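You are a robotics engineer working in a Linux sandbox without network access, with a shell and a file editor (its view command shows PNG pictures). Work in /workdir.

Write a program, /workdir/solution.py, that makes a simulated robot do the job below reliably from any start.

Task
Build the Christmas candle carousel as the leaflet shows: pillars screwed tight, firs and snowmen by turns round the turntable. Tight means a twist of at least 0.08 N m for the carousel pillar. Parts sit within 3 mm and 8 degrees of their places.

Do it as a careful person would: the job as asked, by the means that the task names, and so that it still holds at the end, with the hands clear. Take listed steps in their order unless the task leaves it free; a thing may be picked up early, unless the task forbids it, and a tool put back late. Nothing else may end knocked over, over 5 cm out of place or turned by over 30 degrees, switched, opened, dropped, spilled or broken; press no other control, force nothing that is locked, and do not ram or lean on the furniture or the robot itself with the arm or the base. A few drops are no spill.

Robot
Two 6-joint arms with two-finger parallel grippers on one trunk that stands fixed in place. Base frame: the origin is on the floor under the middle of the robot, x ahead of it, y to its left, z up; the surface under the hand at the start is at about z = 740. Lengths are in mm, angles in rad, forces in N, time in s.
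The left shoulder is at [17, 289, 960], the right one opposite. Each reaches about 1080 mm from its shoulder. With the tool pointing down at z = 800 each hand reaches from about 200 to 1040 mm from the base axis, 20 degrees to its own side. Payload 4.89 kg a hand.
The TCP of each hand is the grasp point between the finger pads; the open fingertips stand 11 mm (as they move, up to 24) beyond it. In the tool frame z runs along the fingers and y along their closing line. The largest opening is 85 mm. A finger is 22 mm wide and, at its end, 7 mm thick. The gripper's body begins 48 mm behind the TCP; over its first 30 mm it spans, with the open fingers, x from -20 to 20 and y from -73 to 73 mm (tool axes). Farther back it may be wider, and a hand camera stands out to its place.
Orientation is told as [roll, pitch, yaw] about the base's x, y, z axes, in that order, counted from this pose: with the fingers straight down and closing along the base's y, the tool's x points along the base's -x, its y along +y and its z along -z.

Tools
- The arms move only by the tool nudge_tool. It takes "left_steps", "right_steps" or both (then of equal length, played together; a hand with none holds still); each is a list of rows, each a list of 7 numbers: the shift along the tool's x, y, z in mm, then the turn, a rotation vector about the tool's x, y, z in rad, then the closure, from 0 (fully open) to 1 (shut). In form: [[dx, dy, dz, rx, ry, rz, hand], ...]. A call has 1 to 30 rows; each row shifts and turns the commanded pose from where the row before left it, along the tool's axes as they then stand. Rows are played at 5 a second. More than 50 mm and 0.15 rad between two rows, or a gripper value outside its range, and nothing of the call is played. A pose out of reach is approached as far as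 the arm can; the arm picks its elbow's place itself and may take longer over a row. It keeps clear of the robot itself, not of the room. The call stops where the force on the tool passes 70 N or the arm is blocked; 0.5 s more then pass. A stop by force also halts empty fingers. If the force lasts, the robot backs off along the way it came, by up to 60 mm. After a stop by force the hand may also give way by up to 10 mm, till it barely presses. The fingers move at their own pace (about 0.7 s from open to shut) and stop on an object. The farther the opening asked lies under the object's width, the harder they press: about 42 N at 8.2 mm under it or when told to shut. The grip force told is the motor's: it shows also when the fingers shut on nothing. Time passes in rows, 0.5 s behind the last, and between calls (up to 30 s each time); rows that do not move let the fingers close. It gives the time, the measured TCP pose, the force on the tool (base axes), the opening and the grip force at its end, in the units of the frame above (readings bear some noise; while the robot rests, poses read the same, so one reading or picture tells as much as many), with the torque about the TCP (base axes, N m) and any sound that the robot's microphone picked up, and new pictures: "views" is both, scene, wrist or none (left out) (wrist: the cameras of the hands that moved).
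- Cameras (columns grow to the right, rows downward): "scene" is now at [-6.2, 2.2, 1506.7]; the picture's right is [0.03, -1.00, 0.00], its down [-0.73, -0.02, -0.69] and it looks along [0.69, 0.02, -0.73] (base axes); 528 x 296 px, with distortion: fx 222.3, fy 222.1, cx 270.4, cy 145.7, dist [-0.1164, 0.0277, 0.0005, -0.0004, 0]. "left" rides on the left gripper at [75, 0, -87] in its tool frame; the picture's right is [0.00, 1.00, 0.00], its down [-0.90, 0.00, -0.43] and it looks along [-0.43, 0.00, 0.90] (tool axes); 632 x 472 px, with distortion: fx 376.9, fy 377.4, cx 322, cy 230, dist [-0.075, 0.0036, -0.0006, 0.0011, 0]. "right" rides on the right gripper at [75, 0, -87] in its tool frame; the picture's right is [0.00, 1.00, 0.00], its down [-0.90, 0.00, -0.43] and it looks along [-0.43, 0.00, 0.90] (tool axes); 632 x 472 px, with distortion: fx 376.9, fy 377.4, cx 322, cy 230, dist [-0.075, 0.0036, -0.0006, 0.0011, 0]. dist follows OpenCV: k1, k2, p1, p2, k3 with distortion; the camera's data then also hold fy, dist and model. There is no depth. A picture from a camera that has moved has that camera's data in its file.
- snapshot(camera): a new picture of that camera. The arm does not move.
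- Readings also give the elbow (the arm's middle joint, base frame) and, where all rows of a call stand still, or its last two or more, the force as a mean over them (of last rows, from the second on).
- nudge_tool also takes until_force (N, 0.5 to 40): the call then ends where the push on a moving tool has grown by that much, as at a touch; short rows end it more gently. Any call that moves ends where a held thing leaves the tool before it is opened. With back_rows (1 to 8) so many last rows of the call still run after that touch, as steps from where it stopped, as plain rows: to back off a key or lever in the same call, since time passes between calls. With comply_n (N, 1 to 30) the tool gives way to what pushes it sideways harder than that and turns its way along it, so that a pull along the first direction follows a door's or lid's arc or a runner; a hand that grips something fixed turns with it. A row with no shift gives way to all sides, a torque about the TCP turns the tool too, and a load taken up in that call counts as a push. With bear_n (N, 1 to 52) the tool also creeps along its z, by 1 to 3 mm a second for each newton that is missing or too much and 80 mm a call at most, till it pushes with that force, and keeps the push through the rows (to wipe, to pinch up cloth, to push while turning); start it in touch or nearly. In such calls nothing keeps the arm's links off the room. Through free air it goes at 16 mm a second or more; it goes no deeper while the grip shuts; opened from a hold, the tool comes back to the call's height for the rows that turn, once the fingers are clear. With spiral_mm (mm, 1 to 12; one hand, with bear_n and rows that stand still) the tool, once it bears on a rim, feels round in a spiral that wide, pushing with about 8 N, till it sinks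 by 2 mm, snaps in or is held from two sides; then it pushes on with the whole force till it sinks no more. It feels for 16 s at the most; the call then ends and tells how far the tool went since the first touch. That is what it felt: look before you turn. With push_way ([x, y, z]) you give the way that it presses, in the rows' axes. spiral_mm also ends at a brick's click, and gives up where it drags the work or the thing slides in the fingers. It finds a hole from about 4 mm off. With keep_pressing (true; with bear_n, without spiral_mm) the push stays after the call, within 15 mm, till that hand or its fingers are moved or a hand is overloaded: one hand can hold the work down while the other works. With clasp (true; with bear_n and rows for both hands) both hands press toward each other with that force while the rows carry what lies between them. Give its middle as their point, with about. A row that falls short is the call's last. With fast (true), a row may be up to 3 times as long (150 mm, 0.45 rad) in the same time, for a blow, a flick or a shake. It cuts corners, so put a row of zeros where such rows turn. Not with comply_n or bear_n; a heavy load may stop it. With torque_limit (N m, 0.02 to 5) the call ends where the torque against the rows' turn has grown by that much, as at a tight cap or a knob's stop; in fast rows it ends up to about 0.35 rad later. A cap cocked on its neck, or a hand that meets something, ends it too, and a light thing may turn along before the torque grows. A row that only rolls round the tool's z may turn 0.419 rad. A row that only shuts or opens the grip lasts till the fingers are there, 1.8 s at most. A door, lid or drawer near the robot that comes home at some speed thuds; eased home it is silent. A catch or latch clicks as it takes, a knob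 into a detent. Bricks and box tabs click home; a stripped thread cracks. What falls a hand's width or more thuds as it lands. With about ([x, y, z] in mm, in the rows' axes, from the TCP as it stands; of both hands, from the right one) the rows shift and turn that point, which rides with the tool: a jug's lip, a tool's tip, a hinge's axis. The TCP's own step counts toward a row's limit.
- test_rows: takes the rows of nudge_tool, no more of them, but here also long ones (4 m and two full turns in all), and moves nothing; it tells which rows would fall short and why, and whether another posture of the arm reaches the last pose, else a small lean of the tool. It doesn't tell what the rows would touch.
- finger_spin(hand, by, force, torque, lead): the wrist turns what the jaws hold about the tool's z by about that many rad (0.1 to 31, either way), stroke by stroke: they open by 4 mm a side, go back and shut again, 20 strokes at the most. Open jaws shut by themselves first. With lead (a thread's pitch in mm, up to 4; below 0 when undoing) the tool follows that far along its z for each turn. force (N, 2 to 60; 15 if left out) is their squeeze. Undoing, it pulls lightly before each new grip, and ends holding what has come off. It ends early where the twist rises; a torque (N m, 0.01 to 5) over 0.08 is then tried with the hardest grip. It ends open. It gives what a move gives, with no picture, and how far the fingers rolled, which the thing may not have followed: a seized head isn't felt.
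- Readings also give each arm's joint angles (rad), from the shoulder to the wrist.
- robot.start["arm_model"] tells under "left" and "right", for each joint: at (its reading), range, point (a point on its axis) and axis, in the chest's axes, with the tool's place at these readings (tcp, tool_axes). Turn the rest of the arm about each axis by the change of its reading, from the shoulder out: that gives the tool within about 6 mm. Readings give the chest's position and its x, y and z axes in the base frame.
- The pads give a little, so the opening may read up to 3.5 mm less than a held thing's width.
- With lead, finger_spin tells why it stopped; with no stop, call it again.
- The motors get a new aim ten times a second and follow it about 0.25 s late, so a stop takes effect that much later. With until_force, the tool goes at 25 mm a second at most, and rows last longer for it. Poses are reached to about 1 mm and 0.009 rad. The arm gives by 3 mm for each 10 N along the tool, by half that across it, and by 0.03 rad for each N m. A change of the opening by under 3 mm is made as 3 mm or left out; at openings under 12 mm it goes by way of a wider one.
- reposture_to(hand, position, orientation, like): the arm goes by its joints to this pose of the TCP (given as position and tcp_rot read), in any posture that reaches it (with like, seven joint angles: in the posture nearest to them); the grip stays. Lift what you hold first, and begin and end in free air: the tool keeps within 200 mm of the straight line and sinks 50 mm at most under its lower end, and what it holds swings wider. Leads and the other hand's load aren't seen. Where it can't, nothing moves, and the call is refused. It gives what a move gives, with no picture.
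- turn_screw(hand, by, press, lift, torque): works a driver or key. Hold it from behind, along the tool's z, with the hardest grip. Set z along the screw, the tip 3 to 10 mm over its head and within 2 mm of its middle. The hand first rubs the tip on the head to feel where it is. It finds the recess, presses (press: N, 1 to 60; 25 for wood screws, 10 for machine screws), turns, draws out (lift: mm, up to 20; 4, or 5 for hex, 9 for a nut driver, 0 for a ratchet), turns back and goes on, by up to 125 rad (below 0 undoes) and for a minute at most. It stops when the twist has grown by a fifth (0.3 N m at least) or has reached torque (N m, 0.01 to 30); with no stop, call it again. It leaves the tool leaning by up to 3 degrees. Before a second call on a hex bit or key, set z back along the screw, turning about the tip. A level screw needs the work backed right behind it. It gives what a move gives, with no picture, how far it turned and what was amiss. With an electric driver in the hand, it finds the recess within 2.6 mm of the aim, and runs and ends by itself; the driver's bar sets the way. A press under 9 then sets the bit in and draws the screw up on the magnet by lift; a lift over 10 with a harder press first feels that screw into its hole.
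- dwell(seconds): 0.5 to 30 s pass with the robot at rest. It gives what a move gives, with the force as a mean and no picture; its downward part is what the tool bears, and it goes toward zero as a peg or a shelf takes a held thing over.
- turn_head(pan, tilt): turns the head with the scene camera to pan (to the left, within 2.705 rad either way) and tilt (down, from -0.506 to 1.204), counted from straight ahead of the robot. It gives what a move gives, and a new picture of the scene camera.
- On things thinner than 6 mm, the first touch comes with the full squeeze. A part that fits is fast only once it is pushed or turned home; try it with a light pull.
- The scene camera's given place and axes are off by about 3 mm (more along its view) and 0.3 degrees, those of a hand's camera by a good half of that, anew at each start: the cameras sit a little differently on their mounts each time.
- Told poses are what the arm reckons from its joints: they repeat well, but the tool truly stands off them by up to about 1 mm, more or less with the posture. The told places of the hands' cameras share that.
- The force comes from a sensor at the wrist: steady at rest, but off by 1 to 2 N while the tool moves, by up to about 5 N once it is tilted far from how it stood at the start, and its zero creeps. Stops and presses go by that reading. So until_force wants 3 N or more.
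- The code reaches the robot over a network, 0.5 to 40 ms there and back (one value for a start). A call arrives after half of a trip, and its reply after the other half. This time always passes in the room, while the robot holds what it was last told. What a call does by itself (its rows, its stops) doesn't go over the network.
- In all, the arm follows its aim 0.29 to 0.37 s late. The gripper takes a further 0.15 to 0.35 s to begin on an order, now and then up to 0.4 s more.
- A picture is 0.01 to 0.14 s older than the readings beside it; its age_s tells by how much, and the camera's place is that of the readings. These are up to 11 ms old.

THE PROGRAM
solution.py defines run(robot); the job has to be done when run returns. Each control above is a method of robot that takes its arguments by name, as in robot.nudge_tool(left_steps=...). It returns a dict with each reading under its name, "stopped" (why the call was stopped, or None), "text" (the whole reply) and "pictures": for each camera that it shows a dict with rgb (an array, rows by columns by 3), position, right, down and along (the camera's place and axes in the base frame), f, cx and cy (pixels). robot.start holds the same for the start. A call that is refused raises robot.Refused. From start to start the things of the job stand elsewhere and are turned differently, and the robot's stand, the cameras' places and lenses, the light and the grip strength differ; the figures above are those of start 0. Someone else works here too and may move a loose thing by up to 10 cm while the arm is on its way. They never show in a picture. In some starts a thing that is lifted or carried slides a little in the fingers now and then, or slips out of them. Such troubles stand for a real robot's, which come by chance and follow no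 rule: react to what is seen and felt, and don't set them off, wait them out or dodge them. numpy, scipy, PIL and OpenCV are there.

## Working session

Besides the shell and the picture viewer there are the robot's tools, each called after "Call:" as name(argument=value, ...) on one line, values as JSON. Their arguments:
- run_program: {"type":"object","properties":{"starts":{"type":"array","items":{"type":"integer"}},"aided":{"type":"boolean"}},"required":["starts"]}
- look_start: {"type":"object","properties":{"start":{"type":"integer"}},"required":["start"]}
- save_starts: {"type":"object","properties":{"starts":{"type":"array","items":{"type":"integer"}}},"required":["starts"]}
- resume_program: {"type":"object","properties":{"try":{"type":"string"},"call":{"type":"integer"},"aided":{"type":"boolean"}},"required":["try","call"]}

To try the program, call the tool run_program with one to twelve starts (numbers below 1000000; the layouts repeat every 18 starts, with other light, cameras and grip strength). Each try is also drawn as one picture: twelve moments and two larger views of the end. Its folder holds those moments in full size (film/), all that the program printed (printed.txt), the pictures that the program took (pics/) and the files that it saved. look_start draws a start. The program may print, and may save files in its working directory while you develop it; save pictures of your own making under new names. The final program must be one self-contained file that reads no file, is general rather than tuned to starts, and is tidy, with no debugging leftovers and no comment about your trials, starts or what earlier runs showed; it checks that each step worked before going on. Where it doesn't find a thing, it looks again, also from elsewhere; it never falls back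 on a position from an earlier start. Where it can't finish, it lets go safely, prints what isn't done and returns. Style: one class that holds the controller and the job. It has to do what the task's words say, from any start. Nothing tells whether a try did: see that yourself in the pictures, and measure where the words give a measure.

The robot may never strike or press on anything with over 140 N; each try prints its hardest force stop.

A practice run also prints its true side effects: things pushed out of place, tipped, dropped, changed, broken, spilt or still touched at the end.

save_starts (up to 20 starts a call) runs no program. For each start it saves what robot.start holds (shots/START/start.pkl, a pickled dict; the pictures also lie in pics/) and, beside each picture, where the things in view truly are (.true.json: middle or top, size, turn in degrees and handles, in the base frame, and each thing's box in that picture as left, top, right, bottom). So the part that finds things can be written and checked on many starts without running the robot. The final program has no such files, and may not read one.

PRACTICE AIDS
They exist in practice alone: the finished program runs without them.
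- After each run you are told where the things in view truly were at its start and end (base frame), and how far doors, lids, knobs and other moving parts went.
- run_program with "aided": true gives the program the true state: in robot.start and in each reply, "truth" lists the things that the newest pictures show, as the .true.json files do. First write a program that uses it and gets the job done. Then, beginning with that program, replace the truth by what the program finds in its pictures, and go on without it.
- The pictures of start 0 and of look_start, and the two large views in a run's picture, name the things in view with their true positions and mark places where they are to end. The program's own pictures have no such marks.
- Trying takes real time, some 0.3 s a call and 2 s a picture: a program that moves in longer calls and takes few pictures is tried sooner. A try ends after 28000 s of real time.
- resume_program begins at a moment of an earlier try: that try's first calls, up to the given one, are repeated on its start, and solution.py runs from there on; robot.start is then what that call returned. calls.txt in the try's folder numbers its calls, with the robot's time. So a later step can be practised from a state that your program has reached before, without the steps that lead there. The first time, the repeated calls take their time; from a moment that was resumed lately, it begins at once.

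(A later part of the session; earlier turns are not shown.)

```bash
cd /workdir && cat dev/a_head.py
```

```text
"""Builds the Christmas candle carousel in the order of its leaflet.

Lengths are in mm and angles in rad, in the robot's base frame. A hand's pose is (x, y, z, yaw, tilt): its fingers
always close along a level line, and it leans by tilt so that it points along the heading yaw.
"""
from itertools import product
from types import SimpleNamespace as Bag

import cv2
import numpy as np
from scipy import ndimage, optimize, spatial
from scipy.spatial.transform import Rotation

UP = np.array([0.0, 0.0, 1.0])
SIDE = {'left': 1, 'right': -1}
TABLE = 740.0
CELL = 2.5
WIDEST = 85.3
CAMERA = np.array([75.0, 0.0, -87.0])
CLEAR_SIGHT = np.array([-0.284, 0.0, 0.959])
LONGEST_SPAN = 810.0
STUD, CUP, SOCKET = 66.0, 72.0, 32.0
RACK_FLOOR = 4.0
THREAD = 8 * np.pi
TIGHT = 0.1
LONGEST_SLIDE = 16.0

# profile: (radius, height) from foot to top. looks: rings (colour, height, inner and outer radius) that mark the part.
# grip: the height at which it is held, which then lies reach beyond the TCP; width: the opening there.
# entry: the height over the table at which its foot meets what takes it; seat: where the foot comes to rest.
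PARTS = {
    'base': Bag(count=1, colour='brown', profile=[(91.5, 0), (92, 14), (88, 18)],
                looks=[('brown', 18, 50, 58), ('brown', 18, 84, 88), ('table', 0, 98, 106)]),
    'fan': Bag(count=1, colour='red', profile=[(10.8, 20), (10.8, 37), (8, 40)],
               looks=[('red', 30, 0, 6), ('red', 38, 0, 5), ('wood', 10, 22, 28), ('table', 0, 84, 90)],
               grip=30, reach=17, width=21.6, tilts=(0.2, 0, 0.35, 0.5), entry=211, seat=191),
    'turntable': Bag(count=1, colour='wood',
                     profile=[(46.6, 0), (46.8, 6), (8.2, 6), (8.2, 97), (5, 100), (2.3, 100), (2.3, 189.7)],
                     looks=[('wood', 6, 38, 43), ('wood', 6, 14, 24), ('wood', 50, 0, 4), ('wood', 90, 0, 4),
                            ('table', 0, 50, 56)],
                     grip=172, reach=5, width=4.7, tilts=(0, 0.15, 0.3, 0.45, 0.6), entry=30, seat=21),
    'bridge': Bag(count=1, colour='brown', looks=[('brown', 11, 0, 9)],
                  grip=7, reach=18, width=24.1, tilts=(0, 0.15, 0.3, 0.45, -0.2, -0.4), entry=211, seat=143.5),
    'pillar': Bag(count=2, colour='wood',
                  profile=[(12.4, 0), (12.5, 16), (9.5, 22), (9.5, 114), (12, 119), (11.9, 126), (4, 126), (4, 148), (3, 149)],
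                  looks=[('wood', 10, 0, 9), ('wood', 50, 0, 6), ('wood', 85, 0, 6), ('wood', 120, 0, 7), ('table', 0, 17, 23)],
                  grip=122.5, reach=5, width=23.8, tilts=(0, 0.15, 0.3, 0.45, 0.6), entry=30, seat=22),
    'candle': Bag(count=4, colour='red', profile=[(7.9, 0), (8, 53), (3, 61.5)],
                  looks=[('red', 20, 0, 5), ('red', 32, 0, 5), ('red', 50, 0, 5)],
                  grip=42, reach=12, width=15.6, tilts=(0.1, 0, 0.2, 0.3, 0.4, 0.5, 0.6, -0.2), entry=31, seat=18),
    'fir': Bag(count=2, colour='green',
               profile=[(9.7, 0), (9.7, 16), (11.8, 17), (7.3, 29), (9.4, 30), (5, 42), (6.5, 43), (2.8, 56)],
               looks=[('green', 8, 0, 6), ('green', 20, 0, 7), ('green', 45, 0, 3), ('table', 0, 15, 20)],
               grip=23, reach=18, width=23.8, tilts=(0.4, 0.5, 0.3, 0.6, 0.2), entry=33, seat=26),
    'snowman': Bag(count=2, colour='plain',
                   profile=[(9.9, 0), (10, 10), (9.3, 11), (11, 17), (11, 25), (7.2, 30), (7.2, 33), (8.2, 37), (8.2, 41),
                            (6.5, 44), (8.6, 44), (8.6, 46), (5.5, 46), (5.5, 54)],
                   looks=[('plain', 8, 0, 7), ('plain', 22, 0, 8), ('plain', 44, 0, 4), ('table', 0, 14, 22)],
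                   grip=23, reach=18, width=21.6, tilts=(0.4, 0.5, 0.3, 0.6, 0.2), entry=33, seat=26),
    'finial': Bag(count=2, colour='red', profile=[(9.9, 0), (9.9, 15), (9, 19.5), (7.2, 23), (3.2, 27.5), (0.5, 28.7)],
                  looks=[('red', 6, 0, 7), ('red', 20, 0, 5), ('table', 0, 14, 19)],
                  grip=14, reach=18, width=19.4, tilts=(0.2, 0, 0.35, 0.5, 0.6), entry=167, seat=155),
}


class Setback(Exception):
    """A step did not work out."""


# ---- Geometry

def unit(v):
    return v / (np.linalg.norm(v, axis=-1, keepdims=True) + 1e-12)


def dot(a, b):
    return (a * b).sum(-1)


def length(v):
    return np.sqrt(dot(v, v))


def turn(vector):
    return Rotation.from_rotvec(vector).as_matrix()


def turn_of(matrix):
    return Rotation.from_matrix(matrix).as_rotvec()


def heading(angle):
    return np.stack([np.cos(angle), np.sin(angle), np.zeros_like(angle, dtype=float)], -1)


def yaw_of(part):
    return np.arctan2(part.axes[1, 0], part.axes[0, 0])


def wrap(angle, period=2 * np.pi):
    return (angle + period / 2) % period - period / 2


def circle(radius, count):
    return radius * heading(np.arange(count) * 2 * np.pi / count)


def placed(part, points):
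    return part.foot + points @ part.axes.T


def shifted(part, change, pivot):
    """A copy of the part, shifted by change[:3] and turned by change[3:] about the pivot."""
    spin = turn(change[3:])
    return Bag(kind=part.kind, foot=pivot + spin @ (part.foot - pivot) + change[:3], axes=spin @ part.axes)


def surface_rings(kind):
    """The part's surface as a stack of rings of points, in its own frame."""
    if kind == 'bridge':
        half = np.vstack([np.linspace([-82, -12, 0], [82, -12, 0], 111), np.linspace([82, -12, 0], [82, 12, 0], 17)])
        return np.array([np.vstack([half, -half]) + h * UP for h in np.linspace(0, 12, 9)])
    profile = np.array(PARTS[kind].profile, float)
    steps = [np.linspace(a, b, int(abs(b[1] - a[1]) / 1.2) + 1, endpoint=False) for a, b in zip(profile, profile[1:])]
    count = 48 if profile[:, 0].max() < 20 else 160
    return np.array([circle(r, count) + h * UP for r, h in np.vstack([*steps, profile[-1:]])])


def filling_balls(kind):
    """Balls (x, y, z, radius) that fill the part, in its own frame."""
    if kind == 'bridge':
        return np.array([[x, y, 6, 7.5] for x in np.linspace(-76, 76, 20) for y in (-6, 6)])
    discs = {'base': [(83, 9, 9), (60, 9, 9), (35, 9, 9), (10, 9, 9)], 'turntable': [(41, 6, 6), (22, 6, 6)],
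             'fan': [(68, 11, 10), (48, 11, 10), (28, 11, 10)]}.get(kind, [])
    balls = [[*(p + h * UP), size] for radius, h, size in discs for p in circle(radius, int(radius * 0.5))]
    if kind == 'base':
        return np.array(balls + [[*(p + 20 * UP), 12] for p in circle(CUP, 8)[1::2]])
    radius, height = np.array([(r, h) for r, h in PARTS[kind].profile if r < 20]).T
    for h in np.arange(height[0] + 7, height[-1] - 1, 4.0):
        balls.append([0, 0, h, min(np.interp(h + np.array([-2, 0, 2]), height, radius).max(), height[-1] + 2 - h)])
    return np.array(balls)


RINGS = {kind: surface_rings(kind) for kind in PARTS}
BALLS = {kind: filling_balls(kind) for kind in PARTS}


def balls_of(part):
    return np.c_[placed(part, BALLS[part.kind][:, :3]), BALLS[part.kind][:, 3]]


# ---- The robot's shape and reach

def hand_axes(yaw, tilt):
    ahead, c, s = heading(yaw), np.cos(tilt)[..., None], np.sin(tilt)[..., None]
    return np.stack([-c * ahead - s * UP, heading(yaw + np.pi / 2), s * ahead - c * UP], -1)


def hand_poses(point, in_tool, yaws, tilts):
    """The poses that put a point of the tool frame at a point of the room."""
    yaws, tilts = np.broadcast_arrays(np.atleast_1d(yaws).astype(float), tilts)
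    return np.c_[point - hand_axes(yaws, tilts) @ in_tool, yaws, tilts]


def hand_boxes(opening):
    """Boxes (low and high corner, tool frame) round one finger's four links and round the gripper's body."""
    y = opening / 2
    tip = np.sqrt(57.2 ** 2 - (y - 5.2) ** 2) - 33.2
    wide = 64 + 0.26 * y
    return np.array([[[-11, y, tip - 6], [11, y + 8, tip]],
                     [[-11.5, y, tip - 34], [11.5, y + 13.5, tip - 6]],
                     [[-14, y, tip - 56], [14, y + 31, tip - 32]],
                     [[-18, y * 0.6, -52], [18, y * 0.65 + 48, max(tip - 54, -50)]],
                     [[-20, -wide, -100], [20, wide, -49]],
                     [[-53, -17, -120], [-20, 17, -83]],
                     [[64, -16, -118], [99, 16, -83]],
                     [[20, -16, -128], [70, 16, -98]]])


def corners(boxes):
    return boxes[:, np.indices((2, 2, 2)).reshape(3, -1).T, np.arange(3)]


def arm_shape(hand, poses):
    """Where the arm's joints are at these poses, and whether it reaches them."""
    axes = hand_axes(poses[:, 3], poses[:, 4])
    along = axes[:, :, 2]
    shoulder = np.array([60.0, 420.0 * SIDE[hand], 960.0])
    wrist = poses[:, :3] - 242 * along
    x, y, _ = (wrist - shoulder).T
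    azimuth = np.arctan2(y, x) + SIDE[hand] * np.arcsin(134 / np.maximum(np.hypot(x, y), 135))
    ahead, across = heading(azimuth), heading(azimuth + np.pi / 2)
    link = unit(np.cross(along, across))
    knuckle = wrist - 100 * link
    out, rise = dot(knuckle - shoulder, ahead), knuckle[:, 2] - shoulder[2]
    span = np.hypot(out, rise)
    lift = np.arctan2(rise, out) + np.arccos(np.clip((span ** 2 + 425 ** 2 - 392 ** 2) / (2 * 425 * span), -1, 1))
    elbow = shoulder + 425 * (np.cos(lift)[:, None] * ahead + np.sin(lift)[:, None] * UP)
    forearm = shoulder + out[:, None] * ahead + rise[:, None] * UP
    roll = np.arctan2(dot(axes[:, :, 1], link), -dot(axes[:, :, 0], link))
    tubes = [(wrist + 127 * along, wrist - 20 * along, 41), (wrist, knuckle, 44), (knuckle, forearm, 50), (forearm, elbow, 52)]
    return Bag(axes=axes, azimuth=azimuth, span=span, out=out, rise=rise, tubes=tubes,
               reaches=(span < LONGEST_SPAN) & (span > 250) & (abs(roll) < 2.95) & (abs(dot(along, across)) < 0.85))


def unwound(hand, poses):
    """The same poses, with their yaw counted the way the wrist can get there."""
    poses = np.array(poses, float, ndmin=2)
    azimuth = arm_shape(hand, poses).azimuth
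    poses[:, 3] = azimuth + wrap(poses[:, 3] - azimuth)
    return poses


def within_reach(hand, poses):
    """The poses, drawn toward the shoulder where they lie too far out."""
    poses = np.array(poses, float, ndmin=2)
    for _ in range(2):
        arm = arm_shape(hand, poses)
        excess = arm.out - np.sqrt(np.maximum((LONGEST_SPAN - 1) ** 2 - arm.rise ** 2, 0))
        poses[:, :3] -= np.maximum(excess, 0)[:, None] * heading(arm.azimuth)
    return poses


def raised(poses, height):
    return poses + np.multiply.outer(height, [0, 0, 1, 0, 0])


def clearance(hand, poses, opening, balls, load=None):
    """How far the arm, the hand and its load (balls in the tool frame) stay from the table and the balls; -99 out of reach."""
    arm, boxes = arm_shape(hand, poses), hand_boxes(opening)
    gaps = poses[:, 2] + (arm.axes[:, 2] @ corners(boxes).reshape(-1, 3).T).min(1) - TABLE
    gaps = np.where(arm.reaches, np.where(gaps < 1, gaps, 4 * gaps), -99)
    for first in range(0, len(poses), 64):
        index = first + np.flatnonzero(arm.reaches[first:first + 64])
        if not len(index):
            continue
        for start, end, radius in arm.tubes:
            start, end = start[index, None], end[index, None]
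            ends = np.vstack([start, end])[:, 0]
            near = balls[np.all((balls[:, :3] > ends.min(0) - 110) & (balls[:, :3] < ends.max(0) + 110), axis=1)]
            share = np.clip(dot(near[:, :3] - start, end - start) / dot(end - start, end - start), 0, 1)
            apart = length(near[:, :3] - start - share[..., None] * (end - start)) - near[:, 3] - radius
            gaps[index] = np.minimum(gaps[index], apart.min(1, initial=60))
        tcp = poses[index, :3]
        near = balls[np.all((balls[:, :2] > tcp[:, :2].min(0) - 190) & (balls[:, :2] < tcp[:, :2].max(0) + 190), axis=1)]
        local = (near[:, :3] - tcp[:, None]) @ arm.axes[index]
        if load is not None and len(near):
            nearest, which = spatial.cKDTree(load[:, :3]).query(local, distance_upper_bound=70)
            apart = nearest - np.r_[load[:, 3], 0][which] - near[:, 3]
            gaps[index] = np.minimum(gaps[index], apart.min(1))
        local[..., 1] = abs(local[..., 1])
        for low, high in boxes:
            apart = length(local - np.clip(local, low, high)) - near[:, 3]
            gaps[index] = np.minimum(gaps[index], apart.min(1, initial=60))
    return gaps


def leg(hand, start, end, step, swing):
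    """Poses from just after start to end, at most step and swing apart."""
    change = end - start
    count = int(max(1, np.ceil(length(change[:3]) / step), np.ceil(length(change[3:]) / swing)))
    return within_reach(hand, np.linspace(start, end, count + 1)[1:])


# ---- Pictures

def project(view, points):
    q = (points - view.p) @ view.R
    depth = np.maximum(q[..., 2], 1e-3)
    x, y = np.clip(q[..., 0] / depth, -1.6, 1.6), np.clip(q[..., 1] / depth, -1.2, 1.2)
    k1, k2, p1, p2, k3 = view.dist
    r = x * x + y * y
    m = 1 + r * (k1 + r * (k2 + r * k3))
    return np.stack([x * m + 2 * p1 * x * y + p2 * (r + 2 * x * x),
                     y * m + p1 * (r + 2 * y * y) + 2 * p2 * x * y], -1) * view.f + view.c


def sample(image, uv):
    """The image's values at these pixels; zero outside it."""
    flat = uv.reshape(-1, 2).astype(np.float32)
    count = len(flat)
    flat = np.vstack([flat, np.zeros((256 - count % 256, 2), np.float32)]).reshape(-1, 256, 2)
    values = cv2.remap(image, flat, None, cv2.INTER_LINEAR).reshape(-1, *image.shape[2:])
    return values[:count].reshape(*uv.shape[:-1], *image.shape[2:])


def chroma(rgb):
    logs = np.log(cv2.GaussianBlur(rgb, (0, 0), 0.7) + 8)
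    return logs[..., 0] - logs[..., 1], logs[..., 2] - logs[..., 1]


def colour_masks(rgb):
    u, v = chroma(rgb)
    light = rgb.mean(-1)
    warm = (u - v > 0.2) & (u > -0.1)
    red = (u > 0.62) & (v > -0.33)
    plain = (abs(u) < 0.28) & (v > -0.12) & ~warm & (v - u < np.select([light < 42, light < 82], [1, 0.42], 0.26))
    masks = {'table': (v - u > 0.27) & (v > 0.11) & (light > 22) & ~plain,
             'red': red,
             'green': (u < -0.3) & (v < 0.04),
             'plain': plain,
             'brown': warm & ~red & (u + v > -0.06),
             'wood': warm & (u + v < -0.1),
             'brass': warm & (u + v < -0.6)}
    return {name: mask.astype(np.float32) for name, mask in masks.items()}


def make_view(picture, error, gains):
    """A picture with its camera and its colours sorted; they are balanced on the blue table top."""
    rgb = picture['rgb'].astype(np.float32)
    u, v = chroma(rgb)
    blue = (v - u > 0.27) & (v > 0.08) & (rgb[..., 2] > 50)
    if blue.sum() > 3000:
        gains = np.array([85, 110, 145], np.float32) / np.median(rgb[blue], axis=0)
    left, _, right = np.linalg.svd(np.array([picture['right'], picture['down'], picture['along']], float).T)
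    view = Bag(told_p=np.array(picture['position'], float), told_R=left @ right, dist=np.array(picture['dist'], float),
               f=np.array([picture['f'], picture['fy']]), c=np.array([picture['cx'], picture['cy']]), gains=gains,
               rgb=rgb * gains, masks=colour_masks(rgb * gains), open=np.ones(rgb.shape[:2], np.float32),
               screens=np.zeros((0, 4)))
    return remount(view, error)


def remount(view, error):
    view.p = view.told_p + view.told_R @ error[:3]
    view.R = view.told_R @ turn(error[3:])
    return view


def cover(view, shapes):
    """Mask of the pixels behind convex shapes, each given by its points."""
    mask = np.zeros(view.rgb.shape[:2], np.uint8)
    for points in shapes:
        cv2.fillConvexPoly(mask, cv2.convexHull(np.round(project(view, points) * 16).astype(np.int32)), 1, shift=4)
    return mask


def hide_fingers(view, position, axes, opening):
    finger = corners(hand_boxes(opening)[:4])
    hidden = cover(view, position + np.vstack([finger, finger * [1, -1, 1]]) @ axes.T)
    view.open = 1 - cv2.dilate(hidden, np.ones((11, 11), np.uint8)).astype(np.float32)
    for mask in view.masks.values():
        mask *= view.open


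def in_sight(view, points):
    """Whether the camera sees these points, past the fingers and the parts that it knows of."""
    rays, centres = points - view.p, view.screens[:, :3] - view.p
    along = unit(rays) @ centres.T
    hidden = (dot(centres, centres) - along ** 2 < view.screens[:, 3] ** 2) & (along < length(rays)[..., None])
    return ~hidden.any(-1) & (sample(view.open, project(view, points)) > 0.5)


# ---- Finding parts on a map of the table

def table_grid(low, high):
    x, y = np.meshgrid(np.arange(low[0], high[0], CELL), np.arange(low[1], high[1], CELL), indexing='ij')
    return np.stack([x, y, np.full_like(x, TABLE)], -1)


def ring(inner, outer):
    steps = np.arange(-int(outer / CELL), int(outer / CELL) + 1) * CELL
    radius = np.hypot(steps[:, None], steps)
    return ((radius >= inner) & (radius <= outer)).astype(np.uint8)


def smear(image, kernel):
    return cv2.filter2D(image, -1, (kernel / kernel.sum()).astype(np.float32), borderType=cv2.BORDER_CONSTANT)


def bare_table(views, grid):
    return np.max([sample(cv2.erode(view.masks['table'], np.ones((2, 2))), project(view, grid)) for view in views], axis=0)


def agreement(views, points, colour):
    """How well the views agree that these points have this colour, from -1 (table shows there) to 1."""
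    votes, seen = 0, 0.2
    for view in views:
        uv = project(view, points)
        votes = votes + sample(view.masks[colour] - view.masks['table'], uv)
        seen = seen + sample(view.open, uv)
    return (votes / seen).astype(np.float32)


def likeness(kind, views, grid, bare):
    """For each cell, how much it looks like the foot of such a part, and at which yaw."""
    if kind == 'bridge':
        brown, steps = agreement(views, grid + 11 * UP, 'brown'), np.arange(-38, 39) * CELL
        yaws, scores = np.arange(0, np.pi, np.pi / 48), []
        for yaw in yaws:
            along = abs(steps[:, None] * np.cos(yaw) + steps * np.sin(yaw))
            across = abs(steps * np.cos(yaw) - steps[:, None] * np.sin(yaw))
            inside = smear(brown, (along < 80) & (across < 10))
            outside = smear(bare, (along < 92) & (across < 22) & ((along > 86) | (across > 16)))
            scores.append(0.7 * np.minimum(inside, outside + 0.15) + 0.15 * (inside + outside))
        return np.max(scores, axis=0), yaws[np.argmax(scores, axis=0)]
    scores = [smear(1.8 * bare - 0.65 if colour == 'table' else agreement(views, grid + height * UP, colour), ring(inner, outer))
              for colour, height, inner, outer in PARTS[kind].looks]
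    return cv2.GaussianBlur(0.7 * np.min(scores, axis=0) + 0.3 * np.mean(scores, axis=0), (0, 0), 0.7), np.zeros(bare.shape)


def footprint(grid, part, margin):
    balls = balls_of(part)
    apart, which = spatial.cKDTree(balls[:, :2]).query(grid[..., :2], distance_upper_bound=margin + 14)
    return apart - np.r_[balls[:, 3], 0][which] < margin


def stacked_balls(grid, cells, heights):
    """Balls that stand for something unknown over these cells."""
    inner = cv2.erode(cells.astype(np.uint8), ring(0, 7.5))
    rims = cv2.findContours(inner, cv2.RETR_EXTERNAL, cv2.CHAIN_APPROX_NONE)[0]
    return np.array([[*grid[i, j, :2], TABLE + h, 11] for rim in rims for j, i in rim[::6, 0] for h in heights]).reshape(-1, 4)


# ---- Fitting parts to their edges

def outline(view, part):
    """The part's own points that lie on its outline in this view, and the outline's normals there."""
    stack = placed(part, RINGS[part.kind])
    mask = cover(view, [stack[i:i + 2, ::2].reshape(-1, 3) for i in range(len(stack) - 1)])
    contours = cv2.findContours(mask, cv2.RETR_EXTERNAL, cv2.CHAIN_APPROX_NONE)[0]
    if not contours:
        return np.zeros((0, 3)), np.zeros((0, 2))
    marks = np.vstack(contours)[::2, 0]
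    slope = np.gradient(cv2.GaussianBlur(mask.astype(np.float32), (0, 0), 1.8))
    normals = -unit(np.stack([slope[1], slope[0]], -1)[marks[:, 1], marks[:, 0]])
    uv = project(view, stack.reshape(-1, 3))
    gaps, near = spatial.cKDTree(uv).query(marks, 24)
    outward = np.where(gaps < 3, dot(uv[near] - marks[:, None], normals[:, None]) - 0.1 * gaps, -9)
    keep = (outward.max(1) > -1.5) & (sample(view.open, marks + 3 * normals) > 0.5)
    return RINGS[part.kind].reshape(-1, 3)[near[np.arange(len(marks)), outward.argmax(1)]][keep], normals[keep]


def best_peaks(steps, strength, weight):
    """For each line, the place and the weighted strength of its best peak."""
    middle = strength[:, 1:-1]
    worth = (strength * weight)[:, 1:-1] * (middle >= strength[:, :-2]) * (middle > strength[:, 2:])
    k, i = worth.argmax(1) + 1, np.arange(len(strength))
    a, b, c = strength[i, k - 1], strength[i, k], strength[i, k + 1]
    return steps[k] + 0.25 * np.clip(0.5 * (a - c) / (a - 2 * b + c - 1e-9), -1, 1), worth.max(1, initial=0)


def colour_edges(view, uv, normals, colour, reach):
    """Where, along each normal, the colour ends; and whether it does."""
    steps = np.arange(-reach - 3, reach + 3.01, 0.25)
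    lines = uv[:, None] + steps[:, None] * normals[:, None]
    strength = length(ndimage.gaussian_filter1d(sample(view.rgb, lines), 2.5, axis=1, order=1))
    inside, shown = sample(view.masks[colour], lines), sample(view.open, lines)
    weight = inside[:, :-24] * (1 - (0.7 if colour == 'brown' else 1) * inside[:, 24:]) * shown[:, 24:]
    offset, worth = best_peaks(steps[12:-12], strength[:, 12:-12], weight)
    return uv + offset[:, None] * normals, worth > 1


def robust_solve(misfit, amounts, reach):
    """Least squares that heeds outliers little; the amounts count in standard deviations."""
    def cost(x):
        r = misfit(x) / (0.25 * reach)
        return np.r_[0.5 * np.sign(r) * np.sqrt(np.log1p(r * r)), x]
    return optimize.least_squares(cost, amounts, method='lm').x


def fit_outline(views, part, freedom, reaches=(10, 5, 2.5), pivot=None):
    """The part as it fits its outline in the views. Each row of freedom is a move (shift, turn) that it may have made."""
    pivot, freedom = part.foot if pivot is None else pivot, np.array(freedom, float)
    amounts = np.zeros(len(freedom))
    for reach in reaches:
        guess, marks, total = shifted(part, amounts @ freedom, pivot), [], 10
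        for view in views:
            points, normals = outline(view, guess)
            edges, found = colour_edges(view, project(view, placed(guess, points)), normals, PARTS[part.kind].colour, reach)
            marks.append((view, points[found], normals[found], edges[found]))
            total += len(points)

        def misfit(x):
            trial = shifted(part, x @ freedom, pivot)
            return np.concatenate([dot(project(v, placed(trial, p)) - e, n) for v, p, n, e in marks])

        amounts = robust_solve(misfit, amounts, reach)
    result = shifted(part, amounts @ freedom, pivot)
    result.support = (abs(misfit(amounts)) < 1.3).sum() / total
    return result


def cup_rims(state):
    return state[:3] + 31 * UP + CUP * heading(state[3] + np.pi / 4 + np.arange(4) * np.pi / 2)[:, None] + circle(12.15, 40)


def rim_edges(view, rims, reach):
    """Where the brass of the cups' rims ends, near where they should be."""
    uv = project(view, rims)
    along = np.roll(uv, -1, 1) - np.roll(uv, 1, 1)
    normals = unit(np.stack([along[..., 1], -along[..., 0]], -1))
    normals = (normals * np.sign(dot(normals, uv - uv.mean(1, keepdims=True)))[..., None]).reshape(-1, 2)
    steps = np.arange(-reach, reach + 0.01, 0.25)
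    lines = uv.reshape(-1, 1, 2) + steps[:, None] * normals[:, None]
    fall = -ndimage.gaussian_filter1d(sample(view.rgb[..., 1] - view.rgb[..., 2], lines), 3, axis=1, order=1)
    brass = sample(cv2.dilate(view.masks['brass'], np.ones((3, 3))), lines - 2 * normals[:, None])
    offset, worth = best_peaks(steps, fall, brass * sample(view.open, lines + 2 * normals[:, None]))
    shown = in_sight(view, rims.reshape(-1, 3))
    return uv.reshape(-1, 2) + offset[:, None] * normals, normals, shown & (worth > 2), shown.sum()


def fit_cups(views, base, error, spread, reaches=(10, 5, 3, 2)):
    """The base as it fits its cups' rims. spread: how far its x, y, z, yaw and, if given, the camera's mount may be off."""
    start, amounts = np.r_[base.foot[:2], TABLE, yaw_of(base), error], np.zeros(len(spread))

    def state(x):
        return start + np.r_[x * spread, np.zeros(10 - len(x))]

    def misfit(x):
        rims = cup_rims(state(x)).reshape(-1, 3)
        return np.concatenate([dot(project(remount(v, state(x)[4:]), rims) - e, n)[ok] for v, (e, n, ok, _) in zip(views, marks)])

    for reach in reaches:
        marks = [rim_edges(remount(view, state(amounts)[4:]), cup_rims(state(amounts)), reach) for view in views]
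        amounts = robust_solve(misfit, amounts, reach)
    found, shown = state(amounts), sum(mark[3] for mark in marks)
    return Bag(kind='base', foot=found[:3], axes=turn(found[3] * UP), error=found[4:], shown=shown,
               support=(abs(misfit(amounts)) < 0.8).sum() / max(shown, 30))


def fit_sockets(view, turntable, shift, swing):
    """The turntable as it fits the bright rims of its sockets, within shift and swing of where it should be."""
    light = np.log(view.rgb.mean(-1) + 10)
    bands = np.array([circle(radius, 32) for radius in (10.3, 12.2, 14.1)])

    def ridge(moves):
        yaws = yaw_of(turntable) + moves[:, 2:] + np.arange(4) * np.pi / 2
        centres = turntable.foot + 12 * UP + (moves * [1, 1, 0])[:, None] + SOCKET * heading(yaws)
        uv = project(view, centres[:, :, None, None] + bands)
        inner, rim, outer = np.moveaxis(sample(light, uv), 2, 0)
        wood = sample(view.masks['wood'], uv[:, :, 1])
        return ((np.clip(rim - inner, -0.15, 0.15) + np.clip(rim - outer, -0.15, 0.15)) * wood).mean((1, 2))

    steps = np.arange(-shift, shift + 0.1)
    moves = np.array(list(product(steps, steps, np.arange(-swing, swing + 0.01, 0.025))))
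    best = moves[ridge(moves).argmax()]
    for size in (0.4, 0.15, 0.05):
        moves = best + np.array(list(product(range(-2, 3), repeat=3))) * [size, size, size / SOCKET]
        best = moves[ridge(moves).argmax()]
    result = shifted(turntable, np.r_[best[:2], 0, 0, 0, best[2]], turntable.foot)
    result.support = ridge(best[None])[0]
    return result
```

```bash
cd /workdir && sed -n 1,380p dev/b_class.py
```

```text
class CarouselBuilder:
    """Drives both arms through the steps of the leaflet."""

    def __init__(self, robot):
        self.robot = robot
        self.readings = robot.start
        self.opening = {hand: WIDEST for hand in SIDE}
        self.mount = {camera: np.zeros(6) for camera in ('scene', *SIDE)}
        self.gains = {camera: np.ones(3, np.float32) for camera in self.mount}
        self.front = None
        self.base = None
        self.loose = []
        self.mounted = []
        self.clutter = np.zeros((0, 4))
        self.room = None
        self.held = None

    # ---- Moving the arms

    def tool(self, hand):
        axes = Rotation.from_euler('xyz', self.readings[hand + '_tcp_rot']).as_matrix() * [-1, 1, -1]
        return np.array(self.readings[hand + '_position'], float), axes

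    def pose(self, hand):
        position, axes = self.tool(hand)
        return unwound(hand, [*position, np.arctan2(-axes[0, 1], axes[1, 1]), np.arctan2(-axes[2, 0], -axes[2, 2])])[0]

    def play(self, hand, steps, **options):
        """Plays steps (shift and turn in the tool's axes) and tells whether all of them ran."""
        closure = float(np.clip((WIDEST - self.opening[hand]) / 85.8, 0, 1))
        rows = [[*map(float, step), closure] for step in steps]
        for first in range(0, len(rows), 30):
            self.readings = self.robot.nudge_tool(**{hand + '_steps': rows[first:first + 30]}, **options)
            self.check_grip()
            if self.readings['stopped']:
                return False
        return True

    def steps_through(self, hand, poses):
        position, axes = self.tool(hand)
        steps = []
        for pose in poses:
            after = hand_axes(pose[3], pose[4])
            steps.append(np.r_[(pose[:3] - position) @ axes, turn_of(axes.T @ after)])
            position, axes = pose[:3], after
        return steps

    def follow(self, hand, stations, step=42, **options):
        """Goes in straight legs from station to station, with a short rest at each."""
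        start, poses = self.pose(hand), []
        for station in stations:
            if length(station - start) > 1e-3:
                poses += list(leg(hand, start, station, step, 0.135))
                poses.append(poses[-1])
                start = station
        return self.play(hand, self.steps_through(hand, poses), **options)

    def set_opening(self, hand, opening):
        if opening != self.opening[hand]:
            self.opening[hand] = opening
            self.play(hand, [np.zeros(6)])

    def obstacles(self, without=None):
        parts = [part for part in (self.base, *self.loose, *self.mounted) if part is not None and part is not without]
        return np.vstack([self.clutter, *map(balls_of, parts)])

    def route(self, hand, start, goal, opening, load):
        """The stations of the best way up, across and down again, or None."""
        balls, lowest = self.obstacles(), max(start[2], goal[2])
        detours = [None] + [end[:3] + offset for end in (goal, start) for offset in circle(130, 8)]
        ways = []
        for height, detour in product(lowest + np.array([0, 20, 45, 75, 110, 150, 200, 260]), detours):
            stations = [start, raised(start, height - start[2]), raised(goal, height - goal[2]), goal]
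            if detour is not None:
                stations.insert(2, np.r_[detour[:2], height, (start[3:] + goal[3:]) / 2])
            effort = length(np.diff(stations, axis=0)[:, :3]).sum() + (0 if detour is None else 80)
            if load is None and length(goal[:2] - start[:2]) > 60:
                effort += 2.5 * max(TABLE + 240 - height, 0)
            if height < TABLE + 480 or height == lowest:
                ways.append((effort, stations))
        best, least = None, np.inf
        for effort, stations in sorted(ways, key=lambda way: way[0]):
            if effort >= least:
                break
            legs = [leg(hand, a, b, 9, 0.08) for a, b in zip(stations, stations[1:])]
            poses = np.vstack(legs)
            away = np.minimum(length(poses[:, :3] - start[:3]), length(poses[:, :3] - goal[:3]))
            gaps = clearance(hand, poses, opening, balls, load)
            across = gaps[len(legs[0]) - 1:len(poses) - len(legs[-1])]
            effort += 15 * max(28 - across.min(), 0)
            if np.all(gaps > np.minimum(0.15 * away - 2, 4)) and across.min() > 3 and effort < least:
                best, least = stations, effort
        return best

    def travel(self, hand, goal):
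        """Brings the hand to the pose, clear of all that is known, with the other arm out of the way."""
        other = 'left' if hand == 'right' else 'right'
        if self.pose(other)[1] * SIDE[other] < 470:
            self.park(other)
        self.move_clear(hand, goal)

    def move_clear(self, hand, goal):
        goal = within_reach(hand, unwound(hand, goal))[0]
        load = None
        if self.holds(hand):
            load = balls_of(self.held)
            load = np.vstack([load, load - np.r_[LONGEST_SLIDE * self.tool(hand)[1][2], 0]])
        opening = self.readings[hand + '_width']
        stations = self.route(hand, self.pose(hand), goal, opening, load)
        if stations is None:
            raise Setback('there is no free way for the %s hand' % hand)
        if not self.follow(hand, stations[1:], 42 if load is None else 30) or length(self.pose(hand)[:3] - goal[:3]) > 6:
            raise Setback('the %s hand was stopped on its way' % hand)

    def park(self, hand):
        self.move_clear(hand, [480, 500 * SIDE[hand], TABLE + 340, 0, 0])

    def settle(self, hand, point, in_tool):
        """Brings a point of the tool frame over a point of the room, to the nearest millimetre."""
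        for _ in range(2):
            position, axes = self.tool(hand)
            error = np.round(0.9 * (point - position - axes @ in_tool)) * [1, 1, 0]
            if error.any():
                self.play(hand, [np.r_[error @ axes, 0, 0, 0], np.zeros(6)])

    def lift(self, hand, height, step=15, **options):
        """Moves straight up, or down for a negative height; tells whether it got all the way."""
        count = int(np.ceil(abs(height) / step))
        return self.play(hand, [np.r_[height / count * self.tool(hand)[1][2], 0, 0, 0]] * count, **options)

    # ---- Looking

    def look(self, camera):
        view = make_view(self.robot.snapshot(camera=camera)['pictures'][camera], self.mount[camera], self.gains[camera])
        view.camera, self.gains[camera] = camera, view.gains
        view.screens = np.vstack([view.screens, *map(balls_of, self.mounted + ([self.carried()] if self.held else []))])
        if camera in SIDE:
            hide_fingers(view, *self.tool(camera), self.readings[camera + '_width'])
        return view

    def look_from(self, hand, target, distance, yaw, tilt):
        """Looks at the target from the free pose that is nearest to this yaw and tilt."""
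        yaws, tilts = np.array(list(product(np.arange(-np.pi, np.pi, 0.2), (0, 0.15, 0.3, 0.45, 0.6)))).T
        poses = hand_poses(target, CAMERA + distance * CLEAR_SIGHT, yaws, tilts)
        gaps = clearance(hand, poses, WIDEST, self.obstacles())
        cost = abs(wrap(yaws - yaw)) + 2 * abs(tilts - tilt) + 0.2 * np.maximum(30 - gaps, 0)
        if gaps[cost.argmin()] < 12:
            return []
        self.travel(hand, poses[cost.argmin()])
        return [self.look(hand)]

    def find_table(self):
        grid = table_grid((250, -200), (900, 200))
        for tilt in (None, 0.95, 0.7):
            if tilt:
                self.readings = self.robot.turn_head(pan=0.0, tilt=tilt)
            rows = np.flatnonzero(bare_table([self.look('scene')], grid).mean(1) > 0.5)
            if len(rows) > 20:
                self.front = grid[rows[0], 0, 0]
                return
        raise Setback('the table is not in sight')

    def overview(self, shift):
        """Pictures of the whole table from high above, by both hands."""
        views = []
        for hand, side in SIDE.items():
            self.set_opening(hand, WIDEST)
            for x, y, z, yaw, tilt in ((90, 330, 340, 0, -0.1), (300, 370, 320, -0.25, 0), (330, 110, 310, -0.25, 0),
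                                       (90, 90, 340, 0, -0.1)):
                self.travel(hand, [self.front + x + shift, side * (y + shift), TABLE + z, side * yaw, tilt])
                views.append(self.look(hand))
        return views

    def take_stock(self, views):
        """Finds the base, the loose parts and all else that stands on the table; tells which parts are missing."""
        grid = table_grid((self.front - 20, -660), (self.front + 720, 660))
        bare = bare_table(views, grid)
        seen = np.max([sample(view.open, project(view, grid)) for view in views], axis=0) > 0.5
        labels = ndimage.label(bare > 0.5)[0]
        top = np.zeros(bare.shape, np.uint8)
        cv2.fillConvexPoly(top, cv2.convexHull(cv2.findNonZero(np.uint8(labels == np.bincount(labels[labels > 0]).argmax()))), 1)
        top = cv2.erode(top, ring(0, 12), borderValue=0) > 0
        vacant, tall, found, missing = top.copy(), None, [], []
        for kind, spec in PARTS.items():
            if kind == 'turntable':
                unknown = np.uint8(vacant & seen & (bare < 0.5))
                tall = cv2.dilate(cv2.morphologyEx(unknown, cv2.MORPH_OPEN, ring(0, 58)), ring(0, 28)) & unknown
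                vacant &= cv2.dilate(tall, ring(0, 5)) == 0
            wanted = spec.count - sum(part.kind == kind for part in self.mounted)
            score, yaws = likeness(kind, views, grid, bare) if wanted else (None, None)
            for _ in range(wanted):
                cell = np.unravel_index(np.where(vacant & (length(grid[..., :2]) < 1090), score, -1).argmax(), score.shape)
                if score[cell] < (0.35 if kind == 'base' else 0.55):
                    missing.append(kind)
                    continue
                found.append(Bag(kind=kind, foot=grid[cell].copy(), axes=turn(yaws[cell] * UP), place=None))
                vacant &= ~footprint(grid, found[-1], 9)
        if 'base' in missing:
            return missing
        low = cv2.morphologyEx(np.uint8(vacant & seen & (bare < 0.5)), cv2.MORPH_OPEN, ring(0, 14))
        self.clutter = np.vstack([stacked_balls(grid, tall, np.arange(10, 235, 18)), stacked_balls(grid, low, [9])])
        self.room = grid[cv2.erode(np.uint8(vacant & (bare > 0.5)), ring(0, 45), borderValue=0) > 0]
        self.loose = found[1:]
        for part in self.loose:
            if part.kind == 'candle' and agreement(views, part.foot + circle(13, 24) + 18 * UP, 'wood').mean() > 0.4:
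                part.foot[2] += RACK_FLOOR
        self.move_base(self.orient_base(views, found[0]))
        return missing

    def orient_base(self, views, base):
        """The base with the yaw of its studs' line, found from its cups and from what stands on the studs."""
        moves = np.array(list(product(range(-8, 9, 2), range(-8, 9, 2), np.arange(0, np.pi / 2, 0.03))))
        rims = np.array([cup_rims(np.r_[base.foot + [x, y, 0], yaw])[:, ::4] for x, y, yaw in moves])
        rims -= 0.1 * (rims - rims.mean(2, keepdims=True))
        x, y, yaw = moves[agreement(views, rims, 'brass').mean((1, 2)).argmax()]
        foot = base.foot + [x, y, 0]
        studs = foot + STUD * heading(yaw + np.arange(4) * np.pi / 2)[:, None] + np.multiply.outer([21, 24, 27], UP)
        marks = agreement(views, studs, 'wood').sum(1)
        yaw += np.pi / 2 * (marks[1] + marks[3] > marks[0] + marks[2])
        if self.base is not None:
            yaw = yaw_of(self.base) + wrap(yaw - yaw_of(self.base), np.pi / 2 if self.mounted else np.pi)
        return Bag(kind='base', foot=foot, axes=turn(yaw * UP))

    def move_base(self, seen):
        """Notes where the base now is, and with it all that is mounted on it."""
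        swing = seen.axes @ self.base.axes.T if self.base else np.eye(3)
        self.base = self.base or Bag(kind='base')
        self.base.foot, self.base.axes = seen.foot, seen.axes
        for part in self.mounted:
            part.axes = swing @ part.axes
            part.foot = placed(part.place.host, part.place.offset)

    def calibrate(self, hand):
        """Finds how the hand's camera sits on its mount, from three looks at the base's cups."""
        views, facing = [], -0.45 * SIDE[hand]
        for yaw, tilt in ((1.1 * SIDE[hand], 0), (0, 0.6), (-1.1 * SIDE[hand], 0)):
            views += self.look_from(hand, self.base.foot + 31 * UP, 300, facing + yaw, tilt)
        seen = fit_cups(views, self.base, self.mount[hand], [10, 10, 0.25, 0.1, 1.5, 1.5, 2.5, 0.003, 0.003, 0.003])
        if len(views) < 3 or seen.support < 0.5:
            raise Setback('the base is not where it was seen')
        self.mount[hand] = seen.error
        self.move_base(seen)
        return views

    def survey(self):
        """Looks over the table till all parts are found, each time from other places."""
        views = []
        for shift in (0, 60, -50):
            views += self.overview(shift)
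            missing = self.take_stock(views)
            for hand in ('right', 'left'):
                if 'base' not in missing and not self.mount[hand].any():
                    views += self.calibrate(hand)
                    missing = self.take_stock([remount(view, self.mount[view.camera]) for view in views])
            if not missing:
                return
        raise Setback('not found: ' + ', '.join(missing))

    def sight_base(self, view):
        """Corrects the base's place, unless it is hidden from this view."""
        seen = fit_cups([view], self.base, self.mount[view.camera], [4, 4, 0.3, 0.03])
        if seen.shown >= 25:
            if seen.support < 0.35:
                raise Setback('the base is not where it was seen')
            self.move_base(seen)

    def find_base_again(self, hand):
        """Looks at the whole base from close by, where it may have been shifted or turned."""
        self.set_opening(hand, WIDEST)
        views = self.look_from(hand, self.base.foot + 31 * UP, 330, -0.45 * SIDE[hand], 0.1)
        if not views:
            raise Setback('the %s hand cannot look at the base' % hand)
        grid = table_grid(self.base.foot - 240, self.base.foot + 240)
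        score = likeness('base', views, grid, bare_table(views, grid))[0]
        self.move_base(self.orient_base(views, Bag(foot=grid[np.unravel_index(score.argmax(), score.shape)])))
        self.sight_base(views[0])

    def sight(self, view, part):
        """Corrects a standing part's place from a close look."""
        if part.kind == 'turntable' and part.place:
            self.sight_base(view)
            self.sight_turntable(view, part, 0.35)
            return
        freedom = np.diag([8, 8, 0, 0, 0, 0.1])[[0, 1, 5] if part.kind == 'bridge' else [0, 1]]
        seen = fit_outline([view], part, freedom, (18, 10, 5, 2.5))
        if seen.support < 0.35:
            raise Setback('the %s is not where it was seen' % part.kind)
        if part.kind == 'turntable':
            seen = fit_sockets(view, seen, 3, np.pi / 4)
        part.foot, part.axes = seen.foot, seen.axes

    # ---- Choosing grips

    def grip_options(self, hand, part, tilt, offset, opening, heights, straight):
        """Poses in which the hand has the part by its grip, from all sides, and what each is worth."""
        spec = PARTS[part.kind]
        yaws = yaw_of(part) + np.array([0, np.pi]) if part.kind == 'bridge' else np.arange(0, 2 * np.pi, np.pi / 24)
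        point = part.foot + spec.grip * UP - offset * heading(yaws)
        poses = unwound(hand, hand_poses(point, spec.reach * UP, yaws, tilt))
        balls, gaps = self.obstacles(part), np.full(len(poses), 12.0)
        for height in heights:
            alive = gaps > 1.5
            higher = raised(poses[alive], height)
            room = clearance(hand, higher if height <= straight else within_reach(hand, higher), opening, balls)
            gaps[alive] = np.minimum(gaps[alive], room)
        arm = arm_shape(hand, raised(poses, straight))
        worth = gaps - 0.08 * np.maximum(arm.span - 770, 0) - 0.7 * abs(poses[:, 3] - arm.azimuth)
        return poses, np.where(gaps > 1.5, worth, -np.inf)

    def plan(self, part, goal, drop):
        """The best way to take the part and to lower it by drop onto the goal with the same grip, or None."""
        spec, best = PARTS[part.kind], None
        for hand, (rank, tilt), offset in product(SIDE, enumerate(spec.tilts), (30, -30) if part.kind == 'bridge' else (0,)):
            bonus = -0.5 * rank - 0.1 * length(self.pose(hand)[:2] - part.foot[:2]) / 100
            if best and best.worth > 24 + bonus:
                continue
            takes, take_worth = self.grip_options(hand, part, tilt, offset, spec.width + 13, (0, 15, 35, 60, 90), 15)
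            if take_worth.max() == -np.inf:
                continue
            heights = (0, drop / 2, drop + 5, drop + 25, drop + 50, drop + 80)
            puts, put_worth = self.grip_options(hand, goal, tilt, offset, spec.width + 9, heights, drop + 5)
            worth = take_worth.max() + put_worth.max() + bonus
            if worth > (best.worth if best else -np.inf):
                best = Bag(hand=hand, tilt=tilt, offset=offset, worth=worth,
                           take=takes[take_worth.argmax()], put=puts[put_worth.argmax()])
        return best

    def plan_sweep(self, part, wanted):
        """The hand, the tilt and the range of yaws in which the part is best turned about its own axis."""
        spec, balls, best = PARTS[part.kind], self.obstacles(part), None
        for hand, tilt in product(SIDE, spec.tilts):
            point = part.foot + spec.grip * UP
            yaws = arm_shape(hand, hand_poses(point, np.zeros(3), 0, 0)).azimuth + np.arange(-2.8, 2.81, 0.1)
            poses = hand_poses(point, spec.reach * UP, yaws, tilt)
            free = (clearance(hand, poses, spec.width + 11, balls) > 5) & (arm_shape(hand, raised(poses, 12)).span < 803)
            for run in ndimage.find_objects(ndimage.label(free)[0]):
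                low, high = yaws[run].min(), yaws[run].max()
                worth = min(high - low, wanted) - 2 * tilt - 0.001 * length(self.pose(hand)[:2] - point[:2])
                if high - low > 0.5 and (best is None or worth > best.worth):
                    spare = max(high - low - wanted, 0) / 2
                    best = Bag(hand=hand, tilt=tilt, low=low + spare, high=high - spare, worth=worth)
        if best is None:
            raise Setback('no hand can turn the ' + part.kind)
        return best

    # ---- Taking and carrying

    def holds(self, hand):
        return self.held is not None and self.held.hand == hand

    def check_grip(self):
        if self.held and (self.readings[self.held.hand + '_width'] < 2.5 or 'left the tool' in str(self.readings['stopped'])):
            kind, self.held = self.held.kind, None
            raise Setback('the %s slipped out' % kind)

    def carried(self, grip=None):
        """The held part, in the room's frame."""
        position, axes = self.tool(self.held.hand)
        grip = grip or self.held
        return Bag(kind=grip.kind, foot=position + axes @ grip.foot, axes=axes @ grip.axes, place=None)

    def in_hand(self, hand, part):
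        position, axes = self.tool(hand)
        return Bag(kind=part.kind, foot=(part.foot - position) @ axes, axes=axes.T @ part.axes)

    def grip_pose(self, part, yaw, tilt, offset=0):
        spec = PARTS[part.kind]
        if part.kind == 'bridge':
            yaw += wrap(yaw_of(part) - yaw, np.pi)
        return hand_poses(part.foot + spec.grip * UP - offset * heading(yaw), spec.reach * UP, yaw, tilt)[0]

    def close_in(self, hand, part, yaw, tilt, offset=0):
        """Looks at the part from just above, then brings the open fingers round it."""
        spec = PARTS[part.kind]
        above = max(RINGS[part.kind][-1, 0, 2] + 16, 70) - spec.grip + 26 - spec.reach
        self.set_opening(hand, spec.width + 13)
        self.travel(hand, raised(self.grip_pose(part, yaw, tilt, offset), above))
        self.sight(self.look(hand), part)
```

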